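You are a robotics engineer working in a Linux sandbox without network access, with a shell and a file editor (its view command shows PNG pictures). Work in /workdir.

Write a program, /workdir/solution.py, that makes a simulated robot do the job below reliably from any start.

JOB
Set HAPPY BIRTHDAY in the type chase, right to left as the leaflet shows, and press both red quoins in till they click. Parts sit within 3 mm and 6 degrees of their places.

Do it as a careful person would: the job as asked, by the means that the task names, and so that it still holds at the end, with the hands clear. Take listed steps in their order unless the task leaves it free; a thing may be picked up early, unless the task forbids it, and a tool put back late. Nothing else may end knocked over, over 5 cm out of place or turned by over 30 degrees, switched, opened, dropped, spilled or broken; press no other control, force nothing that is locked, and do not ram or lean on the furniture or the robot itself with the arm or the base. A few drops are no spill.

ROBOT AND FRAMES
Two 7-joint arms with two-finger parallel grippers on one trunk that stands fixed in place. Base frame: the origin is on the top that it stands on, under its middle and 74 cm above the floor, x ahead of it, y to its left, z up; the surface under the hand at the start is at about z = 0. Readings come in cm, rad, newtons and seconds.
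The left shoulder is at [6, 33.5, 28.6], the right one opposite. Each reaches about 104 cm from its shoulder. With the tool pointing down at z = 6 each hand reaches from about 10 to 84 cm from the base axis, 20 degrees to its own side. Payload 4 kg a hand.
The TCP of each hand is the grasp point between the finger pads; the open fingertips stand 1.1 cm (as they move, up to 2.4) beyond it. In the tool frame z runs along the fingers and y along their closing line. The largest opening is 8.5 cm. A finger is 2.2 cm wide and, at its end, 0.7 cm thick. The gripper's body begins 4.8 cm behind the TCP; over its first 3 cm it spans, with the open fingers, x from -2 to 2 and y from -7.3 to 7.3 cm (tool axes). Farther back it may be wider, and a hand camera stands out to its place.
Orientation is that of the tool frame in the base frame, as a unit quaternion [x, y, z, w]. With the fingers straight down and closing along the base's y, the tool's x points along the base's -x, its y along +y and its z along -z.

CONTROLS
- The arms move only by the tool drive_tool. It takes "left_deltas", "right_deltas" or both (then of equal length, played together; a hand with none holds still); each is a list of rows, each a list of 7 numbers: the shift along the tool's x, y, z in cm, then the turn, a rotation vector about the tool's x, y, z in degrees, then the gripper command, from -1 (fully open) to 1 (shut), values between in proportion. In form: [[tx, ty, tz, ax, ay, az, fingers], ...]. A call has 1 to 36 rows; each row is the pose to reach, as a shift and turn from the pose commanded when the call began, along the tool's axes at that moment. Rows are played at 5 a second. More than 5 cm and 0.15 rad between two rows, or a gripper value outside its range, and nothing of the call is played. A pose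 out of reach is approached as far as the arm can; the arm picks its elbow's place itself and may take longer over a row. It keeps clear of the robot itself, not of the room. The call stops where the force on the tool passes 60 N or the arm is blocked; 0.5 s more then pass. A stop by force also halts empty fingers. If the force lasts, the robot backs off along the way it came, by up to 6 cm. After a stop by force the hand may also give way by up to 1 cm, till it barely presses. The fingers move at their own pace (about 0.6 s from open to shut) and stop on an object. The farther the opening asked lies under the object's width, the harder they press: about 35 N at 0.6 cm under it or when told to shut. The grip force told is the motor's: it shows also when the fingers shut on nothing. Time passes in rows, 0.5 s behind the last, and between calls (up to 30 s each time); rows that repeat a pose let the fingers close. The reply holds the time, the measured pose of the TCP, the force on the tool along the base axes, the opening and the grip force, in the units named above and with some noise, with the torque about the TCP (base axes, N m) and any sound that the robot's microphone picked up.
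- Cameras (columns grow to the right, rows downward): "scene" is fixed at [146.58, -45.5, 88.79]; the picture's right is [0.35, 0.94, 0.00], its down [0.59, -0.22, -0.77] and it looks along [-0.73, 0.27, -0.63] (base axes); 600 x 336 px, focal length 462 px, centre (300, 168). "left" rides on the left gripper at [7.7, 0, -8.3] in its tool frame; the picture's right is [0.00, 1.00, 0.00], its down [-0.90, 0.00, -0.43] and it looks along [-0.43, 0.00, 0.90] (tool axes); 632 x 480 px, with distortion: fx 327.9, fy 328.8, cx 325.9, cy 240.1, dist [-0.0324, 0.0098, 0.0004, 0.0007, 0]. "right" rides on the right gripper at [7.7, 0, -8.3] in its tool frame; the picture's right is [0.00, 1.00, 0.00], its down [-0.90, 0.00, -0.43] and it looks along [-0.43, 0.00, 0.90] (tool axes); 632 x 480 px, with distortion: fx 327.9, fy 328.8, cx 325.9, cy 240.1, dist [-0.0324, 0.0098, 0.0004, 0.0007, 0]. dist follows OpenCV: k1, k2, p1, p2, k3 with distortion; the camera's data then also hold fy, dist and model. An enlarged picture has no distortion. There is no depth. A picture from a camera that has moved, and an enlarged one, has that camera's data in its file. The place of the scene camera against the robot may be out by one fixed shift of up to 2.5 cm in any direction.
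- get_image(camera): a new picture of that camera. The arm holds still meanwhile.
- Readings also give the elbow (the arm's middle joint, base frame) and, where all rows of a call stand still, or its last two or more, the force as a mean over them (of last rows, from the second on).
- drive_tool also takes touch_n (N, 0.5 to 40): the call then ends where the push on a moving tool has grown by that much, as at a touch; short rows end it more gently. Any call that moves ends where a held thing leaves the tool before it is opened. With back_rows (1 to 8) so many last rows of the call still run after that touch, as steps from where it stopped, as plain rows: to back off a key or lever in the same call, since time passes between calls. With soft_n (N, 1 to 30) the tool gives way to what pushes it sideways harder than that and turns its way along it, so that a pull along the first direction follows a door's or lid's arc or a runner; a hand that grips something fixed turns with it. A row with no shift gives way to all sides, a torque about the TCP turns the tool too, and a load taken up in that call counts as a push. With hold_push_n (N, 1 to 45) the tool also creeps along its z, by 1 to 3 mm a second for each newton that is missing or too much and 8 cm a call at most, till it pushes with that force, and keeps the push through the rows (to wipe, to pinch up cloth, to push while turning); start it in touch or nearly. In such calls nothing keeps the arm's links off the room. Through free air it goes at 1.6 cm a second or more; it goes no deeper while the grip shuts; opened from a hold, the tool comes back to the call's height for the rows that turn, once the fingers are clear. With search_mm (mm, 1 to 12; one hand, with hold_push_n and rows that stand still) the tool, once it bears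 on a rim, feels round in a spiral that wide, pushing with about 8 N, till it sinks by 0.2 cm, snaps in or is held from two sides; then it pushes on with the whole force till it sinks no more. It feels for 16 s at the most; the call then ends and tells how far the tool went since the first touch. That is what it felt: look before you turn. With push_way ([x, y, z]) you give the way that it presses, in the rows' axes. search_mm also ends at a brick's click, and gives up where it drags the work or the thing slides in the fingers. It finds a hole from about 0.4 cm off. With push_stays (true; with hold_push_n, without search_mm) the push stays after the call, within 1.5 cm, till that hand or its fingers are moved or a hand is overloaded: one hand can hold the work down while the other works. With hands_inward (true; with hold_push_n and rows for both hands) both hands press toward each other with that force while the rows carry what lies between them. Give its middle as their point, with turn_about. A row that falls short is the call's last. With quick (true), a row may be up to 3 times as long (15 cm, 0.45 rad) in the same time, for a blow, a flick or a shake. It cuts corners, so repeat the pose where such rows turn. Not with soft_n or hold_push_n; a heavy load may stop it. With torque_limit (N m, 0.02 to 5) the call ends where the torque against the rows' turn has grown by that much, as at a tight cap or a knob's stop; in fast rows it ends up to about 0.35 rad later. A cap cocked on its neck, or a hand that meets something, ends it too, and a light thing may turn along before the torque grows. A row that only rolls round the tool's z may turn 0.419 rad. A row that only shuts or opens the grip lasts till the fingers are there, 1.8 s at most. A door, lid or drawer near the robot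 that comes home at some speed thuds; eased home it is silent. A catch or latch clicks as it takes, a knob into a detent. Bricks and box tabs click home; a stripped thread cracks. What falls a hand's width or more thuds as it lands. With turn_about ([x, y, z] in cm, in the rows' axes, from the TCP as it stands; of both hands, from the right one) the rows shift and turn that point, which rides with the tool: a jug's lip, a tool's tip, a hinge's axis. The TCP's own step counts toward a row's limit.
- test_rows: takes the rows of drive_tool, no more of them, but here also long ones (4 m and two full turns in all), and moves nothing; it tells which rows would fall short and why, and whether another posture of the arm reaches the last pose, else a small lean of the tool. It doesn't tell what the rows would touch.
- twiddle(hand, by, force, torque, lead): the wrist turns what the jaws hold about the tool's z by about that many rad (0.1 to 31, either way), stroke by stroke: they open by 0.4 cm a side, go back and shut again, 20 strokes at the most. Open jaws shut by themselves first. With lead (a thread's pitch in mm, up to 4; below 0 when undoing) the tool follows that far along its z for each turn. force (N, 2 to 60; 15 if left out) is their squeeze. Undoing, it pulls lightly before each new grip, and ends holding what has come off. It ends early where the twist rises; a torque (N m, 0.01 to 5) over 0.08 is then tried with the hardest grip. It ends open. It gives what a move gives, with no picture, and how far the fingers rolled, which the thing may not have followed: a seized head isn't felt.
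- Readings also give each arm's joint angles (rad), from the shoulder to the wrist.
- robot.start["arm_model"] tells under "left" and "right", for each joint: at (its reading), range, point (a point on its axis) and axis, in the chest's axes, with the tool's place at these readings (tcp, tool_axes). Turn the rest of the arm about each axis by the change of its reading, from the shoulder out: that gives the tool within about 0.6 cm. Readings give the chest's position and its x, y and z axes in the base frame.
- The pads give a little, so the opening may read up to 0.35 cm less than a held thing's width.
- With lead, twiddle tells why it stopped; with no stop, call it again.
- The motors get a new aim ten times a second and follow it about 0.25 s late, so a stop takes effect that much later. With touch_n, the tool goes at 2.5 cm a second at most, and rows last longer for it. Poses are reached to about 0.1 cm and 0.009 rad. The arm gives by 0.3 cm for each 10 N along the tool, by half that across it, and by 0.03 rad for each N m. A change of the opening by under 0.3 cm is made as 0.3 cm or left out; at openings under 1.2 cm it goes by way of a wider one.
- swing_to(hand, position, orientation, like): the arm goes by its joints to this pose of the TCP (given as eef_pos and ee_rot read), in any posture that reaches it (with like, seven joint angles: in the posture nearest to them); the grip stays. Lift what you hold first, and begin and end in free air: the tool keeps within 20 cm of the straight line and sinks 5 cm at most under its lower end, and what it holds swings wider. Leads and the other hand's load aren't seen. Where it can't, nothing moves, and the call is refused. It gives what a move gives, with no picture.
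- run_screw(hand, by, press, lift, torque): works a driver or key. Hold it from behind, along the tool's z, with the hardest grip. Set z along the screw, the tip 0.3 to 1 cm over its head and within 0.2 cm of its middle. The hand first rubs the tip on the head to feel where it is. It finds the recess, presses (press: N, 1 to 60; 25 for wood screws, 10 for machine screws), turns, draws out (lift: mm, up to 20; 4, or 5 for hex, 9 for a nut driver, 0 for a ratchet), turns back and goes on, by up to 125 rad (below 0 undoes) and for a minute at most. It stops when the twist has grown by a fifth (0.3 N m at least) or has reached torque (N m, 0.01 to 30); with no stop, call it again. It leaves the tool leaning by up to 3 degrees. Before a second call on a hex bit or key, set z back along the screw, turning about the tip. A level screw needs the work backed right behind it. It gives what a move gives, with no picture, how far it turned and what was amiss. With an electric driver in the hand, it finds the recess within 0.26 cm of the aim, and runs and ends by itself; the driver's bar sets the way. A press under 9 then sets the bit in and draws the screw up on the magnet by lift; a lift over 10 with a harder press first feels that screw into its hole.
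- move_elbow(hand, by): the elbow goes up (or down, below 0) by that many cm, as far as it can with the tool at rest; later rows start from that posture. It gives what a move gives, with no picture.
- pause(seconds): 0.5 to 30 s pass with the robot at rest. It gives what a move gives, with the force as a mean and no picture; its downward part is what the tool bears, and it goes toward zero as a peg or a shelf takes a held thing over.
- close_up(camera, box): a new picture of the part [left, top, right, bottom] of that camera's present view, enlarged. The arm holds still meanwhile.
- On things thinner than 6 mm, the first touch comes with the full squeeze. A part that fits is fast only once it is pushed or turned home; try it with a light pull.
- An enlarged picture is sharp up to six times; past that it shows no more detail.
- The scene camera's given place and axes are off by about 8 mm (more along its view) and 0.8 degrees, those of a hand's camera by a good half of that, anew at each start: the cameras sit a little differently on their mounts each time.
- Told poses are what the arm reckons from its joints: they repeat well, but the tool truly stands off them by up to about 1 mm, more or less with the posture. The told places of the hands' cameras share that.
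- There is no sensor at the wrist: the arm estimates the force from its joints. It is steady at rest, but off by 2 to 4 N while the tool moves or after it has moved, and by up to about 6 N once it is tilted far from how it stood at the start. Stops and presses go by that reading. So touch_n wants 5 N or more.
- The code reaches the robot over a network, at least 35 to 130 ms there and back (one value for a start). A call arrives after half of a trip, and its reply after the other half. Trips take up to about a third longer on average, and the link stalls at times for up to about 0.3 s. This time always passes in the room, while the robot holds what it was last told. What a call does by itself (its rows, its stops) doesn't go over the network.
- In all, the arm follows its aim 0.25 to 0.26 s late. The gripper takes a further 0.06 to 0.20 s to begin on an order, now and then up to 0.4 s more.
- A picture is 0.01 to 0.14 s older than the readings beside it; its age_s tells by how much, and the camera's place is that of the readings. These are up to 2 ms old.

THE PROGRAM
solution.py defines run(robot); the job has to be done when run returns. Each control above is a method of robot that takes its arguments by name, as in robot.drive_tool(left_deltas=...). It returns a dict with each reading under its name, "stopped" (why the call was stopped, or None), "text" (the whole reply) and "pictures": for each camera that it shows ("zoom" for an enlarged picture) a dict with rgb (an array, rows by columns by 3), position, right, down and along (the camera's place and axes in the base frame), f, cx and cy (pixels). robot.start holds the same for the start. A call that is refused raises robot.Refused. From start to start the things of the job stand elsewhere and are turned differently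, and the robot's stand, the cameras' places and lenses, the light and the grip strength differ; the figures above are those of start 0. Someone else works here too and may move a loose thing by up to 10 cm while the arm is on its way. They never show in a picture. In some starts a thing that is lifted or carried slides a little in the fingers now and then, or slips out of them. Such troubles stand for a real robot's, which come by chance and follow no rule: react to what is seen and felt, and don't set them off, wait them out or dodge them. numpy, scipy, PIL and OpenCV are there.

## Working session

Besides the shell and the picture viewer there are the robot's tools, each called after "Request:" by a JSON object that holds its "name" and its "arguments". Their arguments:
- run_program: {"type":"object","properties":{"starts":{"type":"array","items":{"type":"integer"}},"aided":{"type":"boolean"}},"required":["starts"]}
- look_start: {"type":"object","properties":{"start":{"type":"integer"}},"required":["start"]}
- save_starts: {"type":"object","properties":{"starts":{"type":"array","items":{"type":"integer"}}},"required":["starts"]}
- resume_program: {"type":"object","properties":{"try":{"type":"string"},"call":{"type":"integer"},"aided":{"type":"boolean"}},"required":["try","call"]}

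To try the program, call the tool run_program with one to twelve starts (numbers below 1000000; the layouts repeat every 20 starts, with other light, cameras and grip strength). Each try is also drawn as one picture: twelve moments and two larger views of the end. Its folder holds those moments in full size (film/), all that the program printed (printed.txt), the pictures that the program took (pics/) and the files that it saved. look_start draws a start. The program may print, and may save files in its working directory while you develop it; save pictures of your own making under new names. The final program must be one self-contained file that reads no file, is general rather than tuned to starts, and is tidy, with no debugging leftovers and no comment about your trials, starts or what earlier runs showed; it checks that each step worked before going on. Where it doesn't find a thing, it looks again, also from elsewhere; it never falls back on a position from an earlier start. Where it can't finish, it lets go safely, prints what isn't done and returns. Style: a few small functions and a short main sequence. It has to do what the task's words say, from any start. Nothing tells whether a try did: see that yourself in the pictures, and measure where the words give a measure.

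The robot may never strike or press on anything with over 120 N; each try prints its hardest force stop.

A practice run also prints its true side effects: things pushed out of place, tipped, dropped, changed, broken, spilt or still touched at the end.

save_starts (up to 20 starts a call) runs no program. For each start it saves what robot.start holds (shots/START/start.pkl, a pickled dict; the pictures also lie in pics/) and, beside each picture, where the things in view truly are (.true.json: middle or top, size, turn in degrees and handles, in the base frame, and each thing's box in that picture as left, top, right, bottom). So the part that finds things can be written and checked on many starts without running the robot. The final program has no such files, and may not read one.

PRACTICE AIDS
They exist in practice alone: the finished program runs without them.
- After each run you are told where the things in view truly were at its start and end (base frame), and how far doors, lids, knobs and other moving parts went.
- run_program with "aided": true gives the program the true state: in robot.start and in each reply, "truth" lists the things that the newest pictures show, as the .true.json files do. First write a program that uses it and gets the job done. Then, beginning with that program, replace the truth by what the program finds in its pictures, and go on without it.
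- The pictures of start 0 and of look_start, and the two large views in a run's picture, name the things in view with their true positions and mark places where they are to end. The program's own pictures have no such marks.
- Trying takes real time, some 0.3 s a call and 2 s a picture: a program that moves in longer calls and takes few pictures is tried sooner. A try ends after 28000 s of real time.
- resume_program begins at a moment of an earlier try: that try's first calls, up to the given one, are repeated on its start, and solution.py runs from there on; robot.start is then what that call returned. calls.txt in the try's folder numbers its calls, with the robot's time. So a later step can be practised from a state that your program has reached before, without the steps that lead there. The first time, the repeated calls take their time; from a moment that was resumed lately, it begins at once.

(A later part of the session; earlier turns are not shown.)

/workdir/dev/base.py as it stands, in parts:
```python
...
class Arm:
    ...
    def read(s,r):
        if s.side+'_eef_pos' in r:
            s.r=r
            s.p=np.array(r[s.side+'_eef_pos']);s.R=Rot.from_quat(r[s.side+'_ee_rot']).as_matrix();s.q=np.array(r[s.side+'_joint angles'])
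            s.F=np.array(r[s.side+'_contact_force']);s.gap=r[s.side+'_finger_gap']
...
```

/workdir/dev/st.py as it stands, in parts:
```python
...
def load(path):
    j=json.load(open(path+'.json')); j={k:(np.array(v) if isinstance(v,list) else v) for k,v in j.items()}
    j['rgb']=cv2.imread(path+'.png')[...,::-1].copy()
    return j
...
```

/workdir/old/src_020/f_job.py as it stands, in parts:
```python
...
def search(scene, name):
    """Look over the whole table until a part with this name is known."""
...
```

View /workdir/view/l14.png

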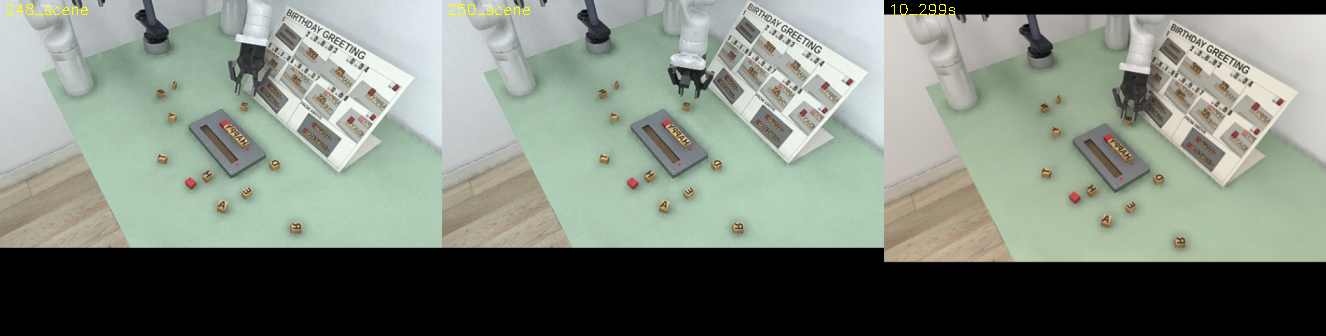

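```bash
cd /workdir; python3 - <<'E'
import glob,re,numpy as np,pickle
np.set_printoptions(precision=2,suppress=True,linewidth=200)
d=pickle.load(open('shots/0/start.pkl','rb'));print(np.array(d['arm_model']['left']['range']).T)
rows=[]
for f in sorted(glob.glob("runs/0[23][0-9]_*/log.txt")):
    if int(f[5:8])<24: continue
    L=open(f).read().split("\n"); last={}; t0=0; stopped=False
    for i,l in enumerate(L):
        m=re.match(r"\[\s*(\d+)\s+([\d.]+)",l)
        if not m: continue
        t=float(m.group(2))
        if "TEXT swing_to" in l: stopped=l
        s=re.search(r"swing (\w) \[(.*?)\] err \[(.*?)\] q \[(.*?)\] gap (\S+)",l)
        if s:
            q=np.array(s.group(4).split(),float); a=s.group(1)
            if a in last and t>t0: rows.append((f[5:18],m.group(1),last[a],q,t-t0,stopped,np.array(s.group(3).split(),float)))
            last[a]=q; stopped=False
        if "  drive" in l or "  swing" in l: t0=t
cross=[r for r in rows if r[2][5]*r[3][5]<0 or min(abs(r[2][5]),abs(r[3][5]))<.12]
oth=[r for r in rows if not(r[2][5]*r[3][5]<0 or min(abs(r[2][5]),abs(r[3][5]))<.12)]
for n,R in(('cross',cross),('other',oth)):
    ex=np.array([r[4]-np.abs(r[3]-r[2]).max()/0.33 for r in R])
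    print(n,len(R),'stopped',sum(bool(r[5]) for r in R),'extra time',np.percentile(ex,[5,50,95,99,100]),'q3',np.percentile([abs(r[3][2]) for r in R],[50,95,99,100]),'err',np.percentile([np.linalg.norm(r[6]) for r in R],[50,99,100]))
for r in rows:
    if r[5]: print(r[0],r[1],r[2],r[3],round(r[4],1),r[5][38:110])
print('q6 hist',np.histogram([r[3][5] for r in rows],[-2,-1,-.6,-.3,-.15,0,.15,.3,.45,.6,1,2.2]))
E
```

```text
[[-3.05 -2.2  -3.05  0.03 -3.05 -2.04 -3.05]
 [ 3.05  2.2   3.05  2.53  3.05  2.04  3.05]]
cross 94 stopped 6 extra time [0.23 0.74 2.72 5.68 6.76] q3 [0.02 0.06 0.17 0.26] err [0.04 0.09 0.1 ]
other 4622 stopped 71 extra time [ 0.29  0.76  2.98  4.99 30.82] q3 [0.02 0.06 0.12 0.35] err [0.05 0.11 0.37]
024_start102/ 48 [ 0.62  0.58  0.    1.87  0.    0.68 -0.66] [ 0.61  0.62 -0.    1.79  0.01  0.73 -0.31] 4.4 stopped (right hand): the held thing left the tool; the commanded pose i
024_start102/ 345 [ 0.88  0.78 -0.05  1.41  0.17  1.38  1.87] [ 0.5   1.23 -0.07  1.04 -0.6   1.71  2.54] 4.9 stopped (left hand): the held thing left the tool; the commanded pose is
024_start119/ 92 [ 1.01  0.56 -0.01  1.92  0.02  0.65 -0.25] [ 0.8   0.65 -0.    1.7   0.    0.79 -0.4 ] 3.0 stopped (left hand): the held thing left the tool; the commanded pose is
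024_start119/ 737 [0.44 1.19 0.03 0.7  0.32 1.65 0.7 ] [0.44 0.89 0.02 0.69 0.33 1.66 0.71] 3.6 heard: thud', 'stopped (left hand): the held thing left the tool; the co
024_start119/ 947 [0.47 1.12 0.   0.87 0.33 1.57 0.65] [ 0.46  0.86 -0.    0.87  0.34  1.56  0.65] 3.3 heard: thud', 'stopped (left hand): the held thing left the tool; the co
024_start119/ 1080 [ 0.3   1.46 -0.06  0.47 -1.03  0.45  1.29] [ 0.32  1.16  0.01  0.46 -1.06  0.47  1.26] 3.2 hardest press of base, trunk or arm so far: 37 N']
024_start119/ 1081 [ 0.32  1.16  0.01  0.46 -1.06  0.47  1.26] [ 1.34  0.63 -0.01  2.38 -0.53 -1.19 -0.09] 8.5 hardest press of base, trunk or arm so far: 37 N']
024_start119/ 1082 [ 1.34  0.63 -0.01  2.38 -0.53 -1.19 -0.09] [ 1.34  0.93 -0.01  2.38 -0.53 -1.2  -0.09] 1.7 hardest press of base, trunk or arm so far: 37 N']
024_start119/ 1087 [ 1.34  0.93 -0.01  2.38 -0.53 -1.2  -0.09] [ 1.19  0.63 -0.03  2.12 -0.29 -0.26 -0.02] 3.9 hardest press of base, trunk or arm so far: 37 N']
024_start119/ 1088 [ 1.19  0.63 -0.03  2.12 -0.29 -0.26 -0.02] [ 1.06  0.41 -0.02  1.85  0.02  0.62 -0.04] 3.3 hardest press of base, trunk or arm so far: 37 N']
024_start119/ 1092 [ 1.06  0.41 -0.02  1.85  0.02  0.62 -0.04] [ 0.19  0.03  0.04  1.41 -0.    1.71  2.59] 9.0 hardest press of base, trunk or arm so far: 37 N']
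024_start119/ 1093 [ 0.04  0.03 -0.11  1.4   0.    1.71  2.59] [ 0.18  0.47  0.03  2.   -0.45  0.99 -0.63] 10.0 hardest press of base, trunk or arm so far: 37 N']
024_start119/ 1095 [ 0.18  0.47  0.03  2.   -0.45  0.99 -0.63] [ 0.06  0.03 -0.09  1.41  0.    1.71  2.58] 10.2 hardest press of base, trunk or arm so far: 37 N']
024_start119/ 1096 [ 0.19  0.03  0.04  1.41 -0.    1.71  2.59] [1.35 0.9  0.02 1.12 0.37 1.39 0.9 ] 5.6 hardest press of base, trunk or arm so far: 37 N']
024_start119/ 1098 [1.35 0.9  0.02 1.12 0.37 1.39 0.9 ] [ 1.19  0.46 -0.02  2.03  0.68  0.3   2.11] 4.4 hardest press of base, trunk or arm so far: 37 N']
024_start119/ 1100 [ 1.19  0.46 -0.02  2.03  0.68  0.3   2.11] [ 0.75  0.7   0.02  1.53 -0.55  1.01 -1.2 ] 10.4 hardest press of base, trunk or arm so far: 37 N']
024_start119/ 1102 [ 0.75  0.7   0.02  1.53 -0.55  1.01 -1.2 ] [ 1.17  0.62 -0.03  2.07 -1.38 -0.22 -2.12] 4.5 hardest press of base, trunk or arm so far: 37 N']
024_start119/ 1111 [ 1.18  0.62 -0.01  2.08 -1.35 -0.2  -2.15] [ 1.17  0.32 -0.02  2.07 -1.38 -0.21 -2.12] 1.9 hardest press of base, trunk or arm so far: 37 N']
024_start119/ 1114 [ 1.17  0.32 -0.02  2.07 -1.38 -0.21 -2.12] [ 1.14  0.02 -0.05  2.07 -1.4  -0.2  -2.1 ] 1.8 hardest press of base, trunk or arm so far: 37 N']
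024_start119/ 1193 [ 1.14  0.02 -0.05  2.07 -1.4  -0.2  -2.1 ] [ 1.12 -0.1  -0.07  2.06 -1.45 -0.2  -2.05] 11.1 hardest press of base, trunk or arm so far: 37 N']
024_start119/ 1194 [ 1.12 -0.1  -0.07  2.06 -1.45 -0.2  -2.05] [ 1.68  0.93  0.04  1.55  0.64  1.45 -2.75] 7.4 hardest press of base, trunk or arm so far: 37 N']
024_start119/ 1195 [ 1.68  0.93  0.04  1.55  0.64  1.45 -2.75] [ 1.68  1.04  0.04  1.55  0.64  1.45 -2.74] 1.0 hardest press of base, trunk or arm so far: 37 N']
024_start119/ 1200 [ 1.68  1.04  0.04  1.55  0.64  1.45 -2.74] [ 1.38  0.54  0.02  1.64  0.18  1.17 -2.5 ] 2.4 hardest press of base, trunk or arm so far: 37 N']
024_start119/ 1204 [ 1.38  0.54  0.02  1.64  0.18  1.17 -2.5 ] [ 1.12  0.51  0.01  2.04 -0.01  0.6  -1.8 ] 3.6 hardest press of base, trunk or arm so far: 37 N']
024_start119/ 1214 [ 1.12  0.51  0.01  2.04 -0.01  0.6  -1.8 ] [ 0.63  1.12 -0.07  0.67  0.06  1.36  2.46] 13.0 hardest press of base, trunk or arm so far: 37 N']
024_start119/ 1224 [ 0.63  1.12 -0.07  0.67  0.06  1.36  2.46] [ 0.93  0.62  0.01  1.8  -0.01  0.72  1.39] 4.1 hardest press of base, trunk or arm so far: 37 N']
024_start119/ 1234 [ 0.93  0.62  0.01  1.8  -0.01  0.72  1.39] [ 0.63  1.18 -0.04  0.53  0.03  1.43  2.49] 4.0 hardest press of base, trunk or arm so far: 37 N']
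024_start119/ 1240 [ 0.63  1.18 -0.04  0.53  0.03  1.43  2.49] [ 0.49  0.9   0.03  0.91 -0.27  1.21  1.18] 8.6 hardest press of base, trunk or arm so far: 37 N']
024_start119/ 1243 [ 0.49  0.9   0.03  0.91 -0.27  1.21  1.18] [ 0.48  0.7  -0.    1.33 -0.27  1.01  1.22] 2.6 hardest press of base, trunk or arm so far: 37 N']
024_start119/ 1245 [ 0.48  0.7  -0.    1.33 -0.27  1.01  1.22] [ 0.4   0.84 -0.    1.04 -0.26  1.17  1.26] 2.4 hardest press of base, trunk or arm so far: 37 N']
024_start119/ 1247 [ 0.4   0.84 -0.    1.04 -0.26  1.17  1.26] [ 0.58  1.08 -0.04  0.76  0.04  1.3   2.53] 5.7 hardest press of base, trunk or arm so far: 37 N']
024_start119/ 1255 [ 0.58  1.08 -0.04  0.76  0.04  1.3   2.53] [ 0.97  0.62  0.01  1.78 -0.01  0.74  2.18] 5.9 hardest press of base, trunk or arm so far: 37 N']
024_start119/ 1260 [ 0.97  0.62  0.01  1.78 -0.01  0.74  2.18] [ 0.66  0.56 -0.04  1.59 -0.25  1.09  2.05] 2.2 hardest press of base, trunk or arm so far: 37 N']
024_start119/ 1264 [ 0.66  0.56 -0.04  1.59 -0.25  1.09  2.05] [ 1.12  0.88 -0.01  1.15  0.2   1.52  0.39] 6.1 hardest press of base, trunk or arm so far: 37 N']
024_start119/ 1266 [ 1.12  0.88 -0.01  1.15  0.2   1.52  0.39] [ 1.3   0.47 -0.04  2.01  0.75  0.7   1.21] 3.2 hardest press of base, trunk or arm so far: 37 N']
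024_start119/ 1268 [ 1.3   0.47 -0.04  2.01  0.75  0.7   1.21] [ 0.67  0.38  0.01  2.18 -0.9   0.46 -1.43] 8.5 hardest press of base, trunk or arm so far: 37 N']
024_start119/ 1270 [ 0.67  0.38  0.01  2.18 -0.9   0.46 -1.43] [ 0.69  0.81 -0.02  1.31 -0.28  1.38 -0.61] 3.5 hardest press of base, trunk or arm so far: 37 N']
024_start119/ 1272 [ 0.69  0.81 -0.02  1.31 -0.28  1.38 -0.61] [ 0.71  0.9  -0.01  1.38 -0.35  1.29 -0.55] 1.2 hardest press of base, trunk or arm so far: 37 N']
024_start119/ 1279 [ 0.71  0.9  -0.01  1.38 -0.35  1.29 -0.55] [ 1.14  0.76  0.02  1.51  0.32  1.28 -1.6 ] 3.9 hardest press of base, trunk or arm so far: 37 N']
024_start119/ 1280 [ 1.14  0.76  0.02  1.51  0.32  1.28 -1.6 ] [ 1.55  1.02  0.01  1.63  1.    1.27 -2.67] 3.8 hardest press of base, trunk or arm so far: 37 N']
024_start119/ 1285 [ 1.55  1.02  0.01  1.63  1.    1.27 -2.67] [ 1.27  0.56  0.01  1.59  0.29  1.07 -1.94] 3.2 hardest press of base, trunk or arm so far: 37 N']
024_start119/ 1290 [ 1.27  0.56  0.01  1.59  0.29  1.07 -1.94] [ 0.14  0.03 -0.01  1.4   0.    1.71  2.58] 14.3 hardest press of base, trunk or arm so far: 37 N']
024_start119/ 1291 [ 0.06  0.03 -0.09  1.41  0.    1.71  2.58] [ 0.32  0.43  0.03  2.09 -0.66  0.8  -0.95] 11.0 hardest press of base, trunk or arm so far: 37 N']
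024_start119/ 1293 [ 0.32  0.43  0.03  2.09 -0.66  0.8  -0.95] [ 0.06  0.04 -0.1   1.4   0.    1.71  2.58] 11.0 hardest press of base, trunk or arm so far: 37 N']
024_start119/ 1294 [ 0.14  0.03 -0.01  1.4   0.    1.71  2.58] [ 1.3   0.63 -0.03  1.69  0.56  0.98  1.05] 5.2 hardest press of base, trunk or arm so far: 37 N']
024_start119/ 1296 [ 1.3   0.63 -0.03  1.69  0.56  0.98  1.05] [ 0.89  0.35  0.05  2.23 -0.85  0.21 -2.01] 9.6 hardest press of base, trunk or arm so far: 37 N']
024_start119/ 1298 [ 0.89  0.35  0.05  2.23 -0.85  0.21 -2.01] [ 0.62  0.75 -0.03  1.44 -0.39  1.22 -0.87] 4.2 hardest press of base, trunk or arm so far: 37 N']
024_start119/ 1300 [ 0.62  0.75 -0.03  1.44 -0.39  1.22 -0.87] [ 0.64  0.85 -0.01  1.5  -0.49  1.13 -0.76] 1.2 hardest press of base, trunk or arm so far: 37 N']
024_start119/ 1307 [ 0.64  0.85 -0.01  1.5  -0.49  1.13 -0.76] [ 1.11  0.71  0.03  1.65  0.26  1.36 -1.76] 3.8 hardest press of base, trunk or arm so far: 37 N']
024_start119/ 1308 [ 1.11  0.71  0.03  1.65  0.26  1.36 -1.76] [ 1.57  0.97  0.03  1.81  1.02  1.19 -2.78] 3.6 hardest press of base, trunk or arm so far: 37 N']
024_start119/ 1313 [ 1.57  0.97  0.03  1.81  1.02  1.19 -2.78] [ 1.18  0.59  0.01  1.53  0.22  1.18 -2.32] 3.5 hardest press of base, trunk or arm so far: 37 N']
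024_start119/ 1317 [ 1.18  0.59  0.01  1.53  0.22  1.18 -2.32] [ 0.96  0.88 -0.02  1.15  0.09  1.55  0.17] 8.4 hardest press of base, trunk or arm so far: 37 N']
024_start119/ 1319 [ 0.96  0.88 -0.02  1.15  0.09  1.55  0.17] [ 1.28  0.55 -0.03  1.86  0.61  0.9   1.  ] 3.3 hardest press of base, trunk or arm so far: 37 N']
024_start119/ 1321 [ 1.28  0.55 -0.03  1.86  0.61  0.9   1.  ] [ 0.72  0.3  -0.01  2.33 -1.08  0.21 -1.67] 8.5 hardest press of base, trunk or arm so far: 37 N']
024_start119/ 1323 [ 0.72  0.3  -0.01  2.33 -1.08  0.21 -1.67] [ 0.55  0.69 -0.02  1.55 -0.39  1.19 -0.78] 3.8 hardest press of base, trunk or arm so far: 37 N']
024_start119/ 1325 [ 0.55  0.69 -0.02  1.55 -0.39  1.19 -0.78] [ 0.9   0.6   0.01  1.84 -0.    0.7  -1.31] 2.5 hardest press of base, trunk or arm so far: 37 N']
024_start119/ 1335 [ 0.9   0.6   0.01  1.84 -0.    0.7  -1.31] [ 0.63  1.18 -0.03  0.54  0.03  1.42 -0.65] 4.1 hardest press of base, trunk or arm so far: 37 N']
024_start119/ 1361 [ 0.63  1.18 -0.03  0.54  0.03  1.42 -0.65] [ 0.08  0.03 -0.07  1.4   0.    1.71  2.59] 10.0 hardest press of base, trunk or arm so far: 37 N']
026_start140/ 397 [ 0.67  1.26  0.03  0.51  0.41  1.03 -0.97] [ 0.41  0.93 -0.07  1.27  0.65  0.59 -1.08] 4.3 stopped (right hand): the held thing left the tool; the commanded pose i
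026_start141/ 116 [ 0.91  0.58  0.02  1.78 -0.01  0.79  2.24] [ 0.73  0.77 -0.02  1.42  0.02  0.96  2.37] 3.5 stopped (left hand): the held thing left the tool; the commanded pose is
026_start159/ 351 [ 0.1   0.9  -0.01  1.2   0.01  1.04  2.35] [ 0.19  0.88 -0.02  1.22  0.02  1.04  1.56] 5.2 stopped (left hand): the held thing left the tool; the commanded pose is
026_start159/ 424 [ 0.76  0.62 -0.    1.8   0.    0.72  1.92] [ 0.64  0.72 -0.    1.57  0.    0.85  1.13] 5.1 stopped (left hand): the held thing left the tool; the commanded pose is
027_start145/ 930 [ 1.27  0.2  -0.05  1.86  0.16  1.59  0.14] [ 0.85  0.34 -0.09  1.87  0.26  1.21  0.28] 4.6 heard: thud', 'stopped (left hand): the held thing left the tool; the co
027_start145/ 1013 [ 1.45  0.68 -0.03  1.67  0.03  0.79  1.03] [ 1.2   0.58 -0.03  1.85  0.02  0.7   0.76] 3.4 stopped (right hand): the held thing left the tool; the commanded pose i
027_start145/ 1073 [ 1.02  0.53 -0.03  1.94  0.03  0.67 -2.64] [ 1.26  0.45  0.02  2.16 -0.01  0.53 -2.4 ] 3.6 stopped (right hand): the held thing left the tool; the commanded pose i
027_start156/ 201 [ 0.94  0.45 -0.02  2.12  0.01  0.57 -2.54] [ 1.26  0.45  0.03  2.16 -0.02  0.53 -2.39] 3.4 stopped (right hand): the held thing left the tool; the commanded pose i
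027_start156/ 307 [ 1.58  0.74 -0.03  1.77  0.35  1.1   0.38] [ 1.54  0.72 -0.03  1.78  0.3   1.08  0.52] 3.6 stopped (left hand): the held thing left the tool; the commanded pose is
027_start156/ 753 [ 1.17  0.61 -0.01  1.92 -0.16  1.25  1.74] [ 1.02  0.67 -0.01  1.97 -0.41  1.14  2.1 ] 3.9 stopped (right hand): the held thing left the tool; the commanded pose i
027_start156/ 1236 [ 0.42  0.45  0.02  2.16 -0.02  0.53  2.55] [ 0.42  0.46  0.    2.15 -0.    0.53  2.48] 3.1 stopped (left hand): the held thing left the tool; the commanded pose is
036_start1072 393 [ 0.1   0.81 -0.01  1.54  0.08  0.09  0.29] [-0.1   0.83 -0.26  1.59  0.45  0.05  0.03] 4.2 stopped (right hand): the held thing left the tool; the commanded pose i
037_start1072 5 [ 0.09  0.81 -0.01  1.54 -0.01  0.09  0.38] [-0.03  0.81 -0.16  1.56  0.45  0.07 -0.02] 2.1 stopped (right hand): the held thing left the tool; the commanded pose i
039_start0/lo 52 [ 0.32  0.7   0.03  1.62 -0.02  0.82 -1.6 ] [ 0.47  0.88 -0.01  1.22  0.01  1.05  1.92] 11.5 stopped (right hand): the held thing left the tool; the commanded pose i
039_start140/ 302 [ 0.23  1.03 -0.    0.9   0.    1.21 -0.22] [ 0.24  1.02 -0.03  0.93  0.02  1.2   0.05] 4.2 stopped (right hand): the held thing left the tool; the commanded pose i
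039_start159/ 416 [ 0.7   0.98 -0.01  1.01  0.01  1.15 -2.25] [ 0.66  0.97 -0.01  1.03  0.01  1.14 -1.56] 5.9 stopped (left hand): the held thing left the tool; the commanded pose is
039_start8/lo 239 [ 0.58  1.2   0.02  0.66 -0.    0.76 -0.02] [ 0.59  1.17  0.01  0.74 -0.    0.71 -0.02] 3.2 stopped (left hand): the held thing left the tool; the commanded pose is
039_start8/lo 299 [ 0.33  0.57  0.02  1.9  -0.01  0.67 -0.71] [ 0.41  0.86 -0.01  1.25  0.01  1.04 -0.42] 4.2 stopped (right hand): the held thing left the tool; the commanded pose i
039_start8/lo 487 [ 0.42  0.94  0.01  1.23 -0.31  0.26 -0.07] [ 0.63  0.89  0.35  1.47 -0.77  0.14  0.26] 4.1 heard: thud', 'stopped (right hand): the held thing left the tool; the c
q6 hist (array([  18,    7,   15,   18,    6,   17,   43,   81,  494, 1877, 2140]), array([-2.  , -1.  , -0.6 , -0.3 , -0.15,  0.  ,  0.15,  0.3 ,  0.45,  0.6 ,  1.  ,  2.2 ]))
```

```bash
cd /workdir && cat build.sh && wc -l src/*.py && cat src/a_head.py src/b_view.py
```

```text
#!/bin/bash
# build.sh [final]
cd /workdir
cat src/[a-y]_*.py > dev/sol.py
if [ "$1" = final ]; then cp dev/sol.py solution.py; else cat dev/sol.py src/z_debug.py $1 > solution.py; fi
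python3 -m py_compile solution.py && wc -l solution.py
  109 src/a_head.py
  158 src/b_view.py
  197 src/c_find.py
  217 src/d_arm.py
  216 src/e_move.py
  413 src/f_job.py
  115 src/z_debug.py
 1425 total
"""Set HAPPY BIRTHDAY in the type chase and lock both lines with their quoins.

The hand cameras find the chase and the leaflet, and read each block by fitting a drawing of it to the
picture. A block is taken upright, felt into its slot and slid up to the line; one that can't be taken
that way is first moved to a free spot, and one that has fallen over is rolled back onto its foot.

Lengths are in cm and angles in rad. A pose on the table is (x, y, yaw) in the base frame.
The chase's own x points to its red arrows and its y to the short slot; a block stands
right when its yaw is that of the chase.
"""
import itertools
from collections import namedtuple
from contextlib import suppress
from dataclasses import dataclass, replace

import cv2
import numpy as np
from scipy import ndimage
from scipy.optimize import least_squares
from scipy.spatial.transform import Rotation as Rot

# ---------------------------------------------------------------- the things of the job

Line = namedtuple("Line", "names y length")
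QUOIN = "quoin"
LINES = (Line((*"HAPPY", QUOIN), 2.8, 11.25), Line((*"BIRTHDAY", QUOIN), -2.8, 16.16))
CHASE_HALF, CHASE_TOP, SLOT_WIDTH, SLOT_FLOOR = np.array([11.0, 6.25]), 1.8, 2.45, 0.8
LEAFLET_HALF, LEAFLET_TOP, LEAFLET_LEAN = np.array([21.0, 9.65]), 26.5, 0.47
DEPTH, HEIGHT, RELIEF, CHAMFER = 2.4, 2.1, 0.22, 0.25
WIDTHS = {"H": 1.84, "A": 2.04, "P": 1.64, "Y": 1.95, "B": 1.76, "I": 1.0, "R": 1.78, "T": 1.69,
          "D": 1.9, "E": 1.5, "N": 1.97, QUOIN: 2.0}
SIZES = {name: np.array([width, DEPTH, HEIGHT]) for name, width in WIDTHS.items()}
SIZES[QUOIN] -= [0.06, 0.06, 0.1]
SYMMETRIC = ("I", QUOIN)
# Middle lines of each letter's strokes as it prints, as x, y, x, y, ... in mm.
STROKES = {
    "H": ([-5.85, -11, -5.85, 11], [5.85, -11, 5.85, 11], [-5.85, .3, 5.85, .3]),
    "A": ([-7.3, -11, 0, 10.5, 7.3, -11], [-4.5, -3.1, 4.5, -3.1]),
    "P": ([-4.85, -11, -4.85, 11], [-4.85, 7.8, 1.2, 7.8, 3.8, 6.6, 4.8, 3.5, 3.8, .3, 1.2, -1, -4.85, -1]),
    "Y": ([-7.1, 11, 0, -.5, 7.1, 11], [0, -.5, 0, -11]),
    "B": ([-5.4, -11, -5.4, 11], [-5.4, 7.9, 1.5, 7.9, 3.9, 6.8, 4.5, 4.5, 3.6, 1.8, 1, .4, -5.4, .4],
          [1, .4, 4.2, -.8, 5.4, -3.7, 4.5, -6.6, 1.8, -7.9, -5.4, -7.9]),
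    "I": ([0, -11, 0, 11],),
    "R": ([-5.7, -11, -5.7, 11], [1, -.6, 6.4, -11],
          [-5.7, 7.9, 1.3, 7.9, 4, 6.7, 4.9, 3.7, 3.8, .7, 1.2, -.6, -5.7, -.6]),
    "T": ([-6, 7.85, 6, 7.85], [0, 7.85, 0, -11]),
    "D": ([-6, -11, -6, 11], [-6, 7.85, 0, 7.85, 4.2, 5.8, 6, 0, 4.2, -5.8, 0, -7.85, -6, -7.85]),
    "E": ([-4.4, -11, -4.4, 11], [-4.4, 7.85, 4.8, 7.85], [-4.4, .3, 4.4, .3], [-4.4, -7.85, 4.8, -7.85]),
    "N": ([-6.6, -11, -6.6, 11], [6.6, -11, 6.6, 11], [-6, 9.5, 6, -9.5]),
}


@dataclass(eq=False)
class Part:
    """A block or quoin as last seen; name is None for a thing that couldn't be read."""
    name: str
    pose: np.ndarray
    base: float = 0.0
    misfit: float = 1.0
    half: np.ndarray = None

    def __post_init__(self):
        if self.half is None:
            self.half = SIZES[self.name][:2] / 2 if self.name else np.array([1.4, 1.4])


class Trouble(Exception):
    """A step didn't work out."""


# ---------------------------------------------------------------- plane geometry

QUARTER, UP = np.pi / 2, np.array([0, 0, 1.0])


def spin(yaw):
    return np.array([[np.cos(yaw), -np.sin(yaw)], [np.sin(yaw), np.cos(yaw)]])


def to_world(pose, xy):
    return xy @ spin(pose[2]).T + pose[:2]


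def to_local(pose, xy):
    return (xy - pose[:2]) @ spin(pose[2])


def at_height(xy, z):
    return np.concatenate([xy, np.full(np.shape(xy)[:-1], z)[..., None]], -1)


def wrap(angle):
    return (angle + np.pi) % (2 * np.pi) - np.pi


def apart(a, b):
    return np.linalg.norm(np.asarray(a)[..., :2] - np.asarray(b)[..., :2], axis=-1)


def grid(middle, half, step):
    """Points of a square, indexed by x and then y."""
    ticks = np.arange(-half, half + step / 2, step)
    return np.stack(np.meshgrid(ticks, ticks, indexing="ij"), -1) + middle[:2]


def outside(local, half):
    """How far points lie outside a centred rectangle; negative within."""
    return np.maximum(np.abs(local[..., 0]) - half[0], np.abs(local[..., 1]) - half[1])


# ---------------------------------------------------------------- pictures

def table_colour(rgb):
    pixels = cv2.resize(rgb, None, fx=0.125, fy=0.125, interpolation=cv2.INTER_AREA).reshape(-1, 3).astype(float)
    green = (pixels[:, 1] - np.maximum(pixels[:, 0], pixels[:, 2])) / (pixels.sum(1) + 150)
    return np.median(pixels[green >= np.percentile(green, 90) - 0.008], 0)


class View:
    """A picture in shares of the table's colour. mount corrects the camera's told place and axes."""

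    def __init__(self, picture, mount, white=None):
        self.picture = picture
        self.white = table_colour(picture["rgb"]) if white is None else white
        self.colours = (picture["rgb"] / self.white).astype(np.float32)
        self.remount(mount)

    def remount(self, mount):
        told = Rot.from_matrix(np.column_stack([self.picture[key] for key in ("right", "down", "along")]))
        self.eye = self.picture["position"] + told.apply(mount[:3])
        self.axes = (told * Rot.from_rotvec(mount[3:])).as_matrix()

    def pixels(self, xy, z):
        camera = self.picture
        ray = (at_height(xy, z) - self.eye) @ self.axes
        x, y = np.moveaxis(ray[..., :2] / np.maximum(ray[..., 2:], 1e-3), -1, 0).clip(-2, 2)
        k1, k2, p1, p2, k3 = camera.get("dist", np.zeros(5))
        r2 = x * x + y * y
        swell = 1 + r2 * (k1 + r2 * (k2 + r2 * k3))
        u = x * swell + 2 * p1 * x * y + p2 * (r2 + 2 * x * x)
        v = y * swell + 2 * p2 * x * y + p1 * (r2 + 2 * y * y)
        return np.stack([camera["cx"] + camera["f"] * u, camera["cy"] + camera.get("fy", camera["f"]) * v], -1)

    def shows(self, xy, z, margin=0.0):
        at, border = self.pixels(xy, z), margin * self.scale(xy)[..., None]
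        return ((at > border) & (at < self.colours.shape[1::-1] - border)).all(-1)

    def scale(self, xy):
        """Pixels per cm at points of the table."""
        return self.picture["f"] / np.linalg.norm(at_height(xy, HEIGHT) - self.eye, axis=-1)

    def sample(self, xy, z):
        """Red, green and blue at a sheet of points; black outside the picture."""
        at = (self.pixels(xy, z) - 0.5).astype(np.float32)
        return np.moveaxis(cv2.remap(self.colours, at, None, cv2.INTER_LINEAR), -1, 0)

    def along_rays(self, xy, z, new_z):
        return self.eye[:2] + (xy - self.eye[:2]) * (self.eye[2] - new_z) / (self.eye[2] - z)


def is_table(colours):
    red, green, blue = ndimage.gaussian_filter(colours, (0, 1, 1))
    return (np.abs(red - blue) < 0.12 * green) & (red + blue < 2.11 * green) & (green > 0.33)


def warmth(colours):
    """High on wood and on red; near zero on the table, the chase, ink and the fingers."""
    return colours[0] - colours[2]


# ---------------------------------------------------------------- reading blocks

def letter_distances(name):
    """Distance from the mirrored letter's outline on a 0.2 mm grid, negative on the ink."""
    ink = np.zeros((201, 201), np.uint8)
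    for stroke in STROKES[name]:
        points = np.reshape(stroke, (-1, 2))[:, ::-1] * [5, -5] + 100
        cv2.polylines(ink, [np.int32(points * 16)], False, 1, 16, shift=4)
    ink[:, :53] = ink[:, 148:] = 0
    return 0.02 * (ndimage.distance_transform_edt(1 - ink) - ndimage.distance_transform_edt(ink))


LETTERS = {name: letter_distances(name) for name in STROKES}


def box_outline(top, foot, half):
    """How far rays pass from a box, given where they cross the planes of its top and foot."""
    middle, run = (top + foot) / 2, (top - foot) / 2
    (x, y), (dx, dy) = np.moveaxis(middle, -1, 0), np.moveaxis(run, -1, 0)
    across = (np.abs(x * dy - y * dx) - half[0] * np.abs(dy) - half[1] * np.abs(dx)) / (np.hypot(dx, dy) + 1e-6)
    return np.maximum((np.abs(middle) - np.abs(run) - half).max(-1), across)


def draw_block(view, xy, name, pose, base, blur):
    """The shares that top, two sides, the sides' shading and the letter take of points in the plane of the top."""
    def cover(distance):
        return 0.5 - 0.5 * np.tanh(distance / blur)

    half, height = SIZES[name][:2] / 2, SIZES[name][2]
    top, above = (to_local(pose, view.along_rays(xy, base + HEIGHT, base + height + up)) for up in (0, 1))
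    rise = above - top
    face = cover(outside(top, half))
    sides = cover(box_outline(top, top - (height - CHAMFER) * rise, half)) - face
    past = (np.abs(top) - half) * np.abs(rise[..., ::-1])
    flank = cover((past[..., 1] - past[..., 0]) / (np.linalg.norm(rise, axis=-1) + 1e-6))
    shading = ((np.abs(top) - half) / (height * np.abs(rise) + 1e-6)).max(-1).clip(0, 1)
    ink = np.zeros_like(face)
    if name in LETTERS:
        cells = [np.moveaxis(top + up * rise, -1, 0) * 50 + 100 for up in (0, RELIEF / 2, RELIEF)]
        ink = cover(np.min([ndimage.map_coordinates(LETTERS[name], at, order=1, cval=2) for at in cells], 0))
    return np.stack([face * (1 - ink), sides * flank, sides * (1 - flank), sides * shading, ink], -1)


def patch(view, middle, z, step):
    """Points of a square round a block, and the picture's warmth there."""
    xy = grid(middle, 3.2, 0.04)
    every = round(step / 0.04)
    seen = ndimage.uniform_filter(warmth(view.sample(xy, z)), every | 1)
    return xy[::every, ::every], seen[::every, ::every]


def guess_blocks(view, spot, base, names):
    """The likeliest names and poses for the thing at a spot."""
    xy, seen = patch(view, view.along_rays(spot, base + HEIGHT / 2, base + HEIGHT), base + HEIGHT, 0.16)
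    guesses = []
    for name, yaw in itertools.product(names, np.radians(range(0, 360, 15))):
        drawn = draw_block(view, xy[4:-4, 4:-4], name, np.r_[spot, yaw], base, 0.16) @ [1, 0.8, 0.8, -0.2, 0.15]
        scores = cv2.matchTemplate(seen, drawn.astype(np.float32), cv2.TM_CCOEFF_NORMED)
        cell = np.unravel_index(scores.argmax(), scores.shape)
        guesses.append((scores.max(), name, np.r_[spot + (np.array(cell) - 4) * 0.16, yaw]))
    chosen = []
    for _, name, pose in sorted(guesses, key=lambda guess: -guess[0]):
        if len(chosen) < 5 and not any(name == n and abs(wrap(pose[2] - p[2])) < 0.6 for n, p in chosen):
            chosen.append((name, pose))
    return chosen


def fit_block(view, name, pose, base, top_only=False):
    """Shift and turn a block's drawing until it matches the picture; misfit is the share left unexplained."""
    xy, seen = patch(view, view.along_rays(pose[:2], base + HEIGHT / 2, base + HEIGHT), base + HEIGHT, 0.08)
    top = to_local(pose, xy)
    foot = top if top_only else to_local(pose, view.along_rays(xy, base + HEIGHT, base))
    half = SIZES[name][:2] / 2
    near = outside(top, half) < 0 if top_only else box_outline(top, foot, half) < 0.6
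    xy, seen, blur = xy[near], seen[near], np.hypot(0.06, 1.1 / view.scale(pose[:2]))

    def paint(pose):
        shares = np.column_stack([draw_block(view, xy, name, pose, base, blur), np.ones(len(xy))])
        colours = np.linalg.lstsq(shares, seen, rcond=1e-3)[0]
        return shares @ colours - seen, colours[:-1] + colours[-1]

    fit = least_squares(lambda pose: paint(pose)[0], pose, max_nfev=12, xtol=1e-4)
    face, *_, ink = paint(fit.x)[1]
    misfit = 2 * fit.cost / (len(seen) * seen.var() + 1e-9)
    return Part(name, fit.x, base, misfit if name == QUOIN or ink < face / 2 else 1.0)


def is_red(view, spot, z):
    red, green, _ = view.sample(grid(spot, 0.5, 0.1), z).mean((1, 2))
    return red > 1.9 * green


def read_block(view, spot, base=0.0):
    names = [QUOIN] if is_red(view, spot, base + HEIGHT / 2) else LETTERS
    fits = [fit_block(view, name, pose, base) for name, pose in guess_blocks(view, spot, base, names)]
    return min(fits, key=lambda part: part.misfit)
```

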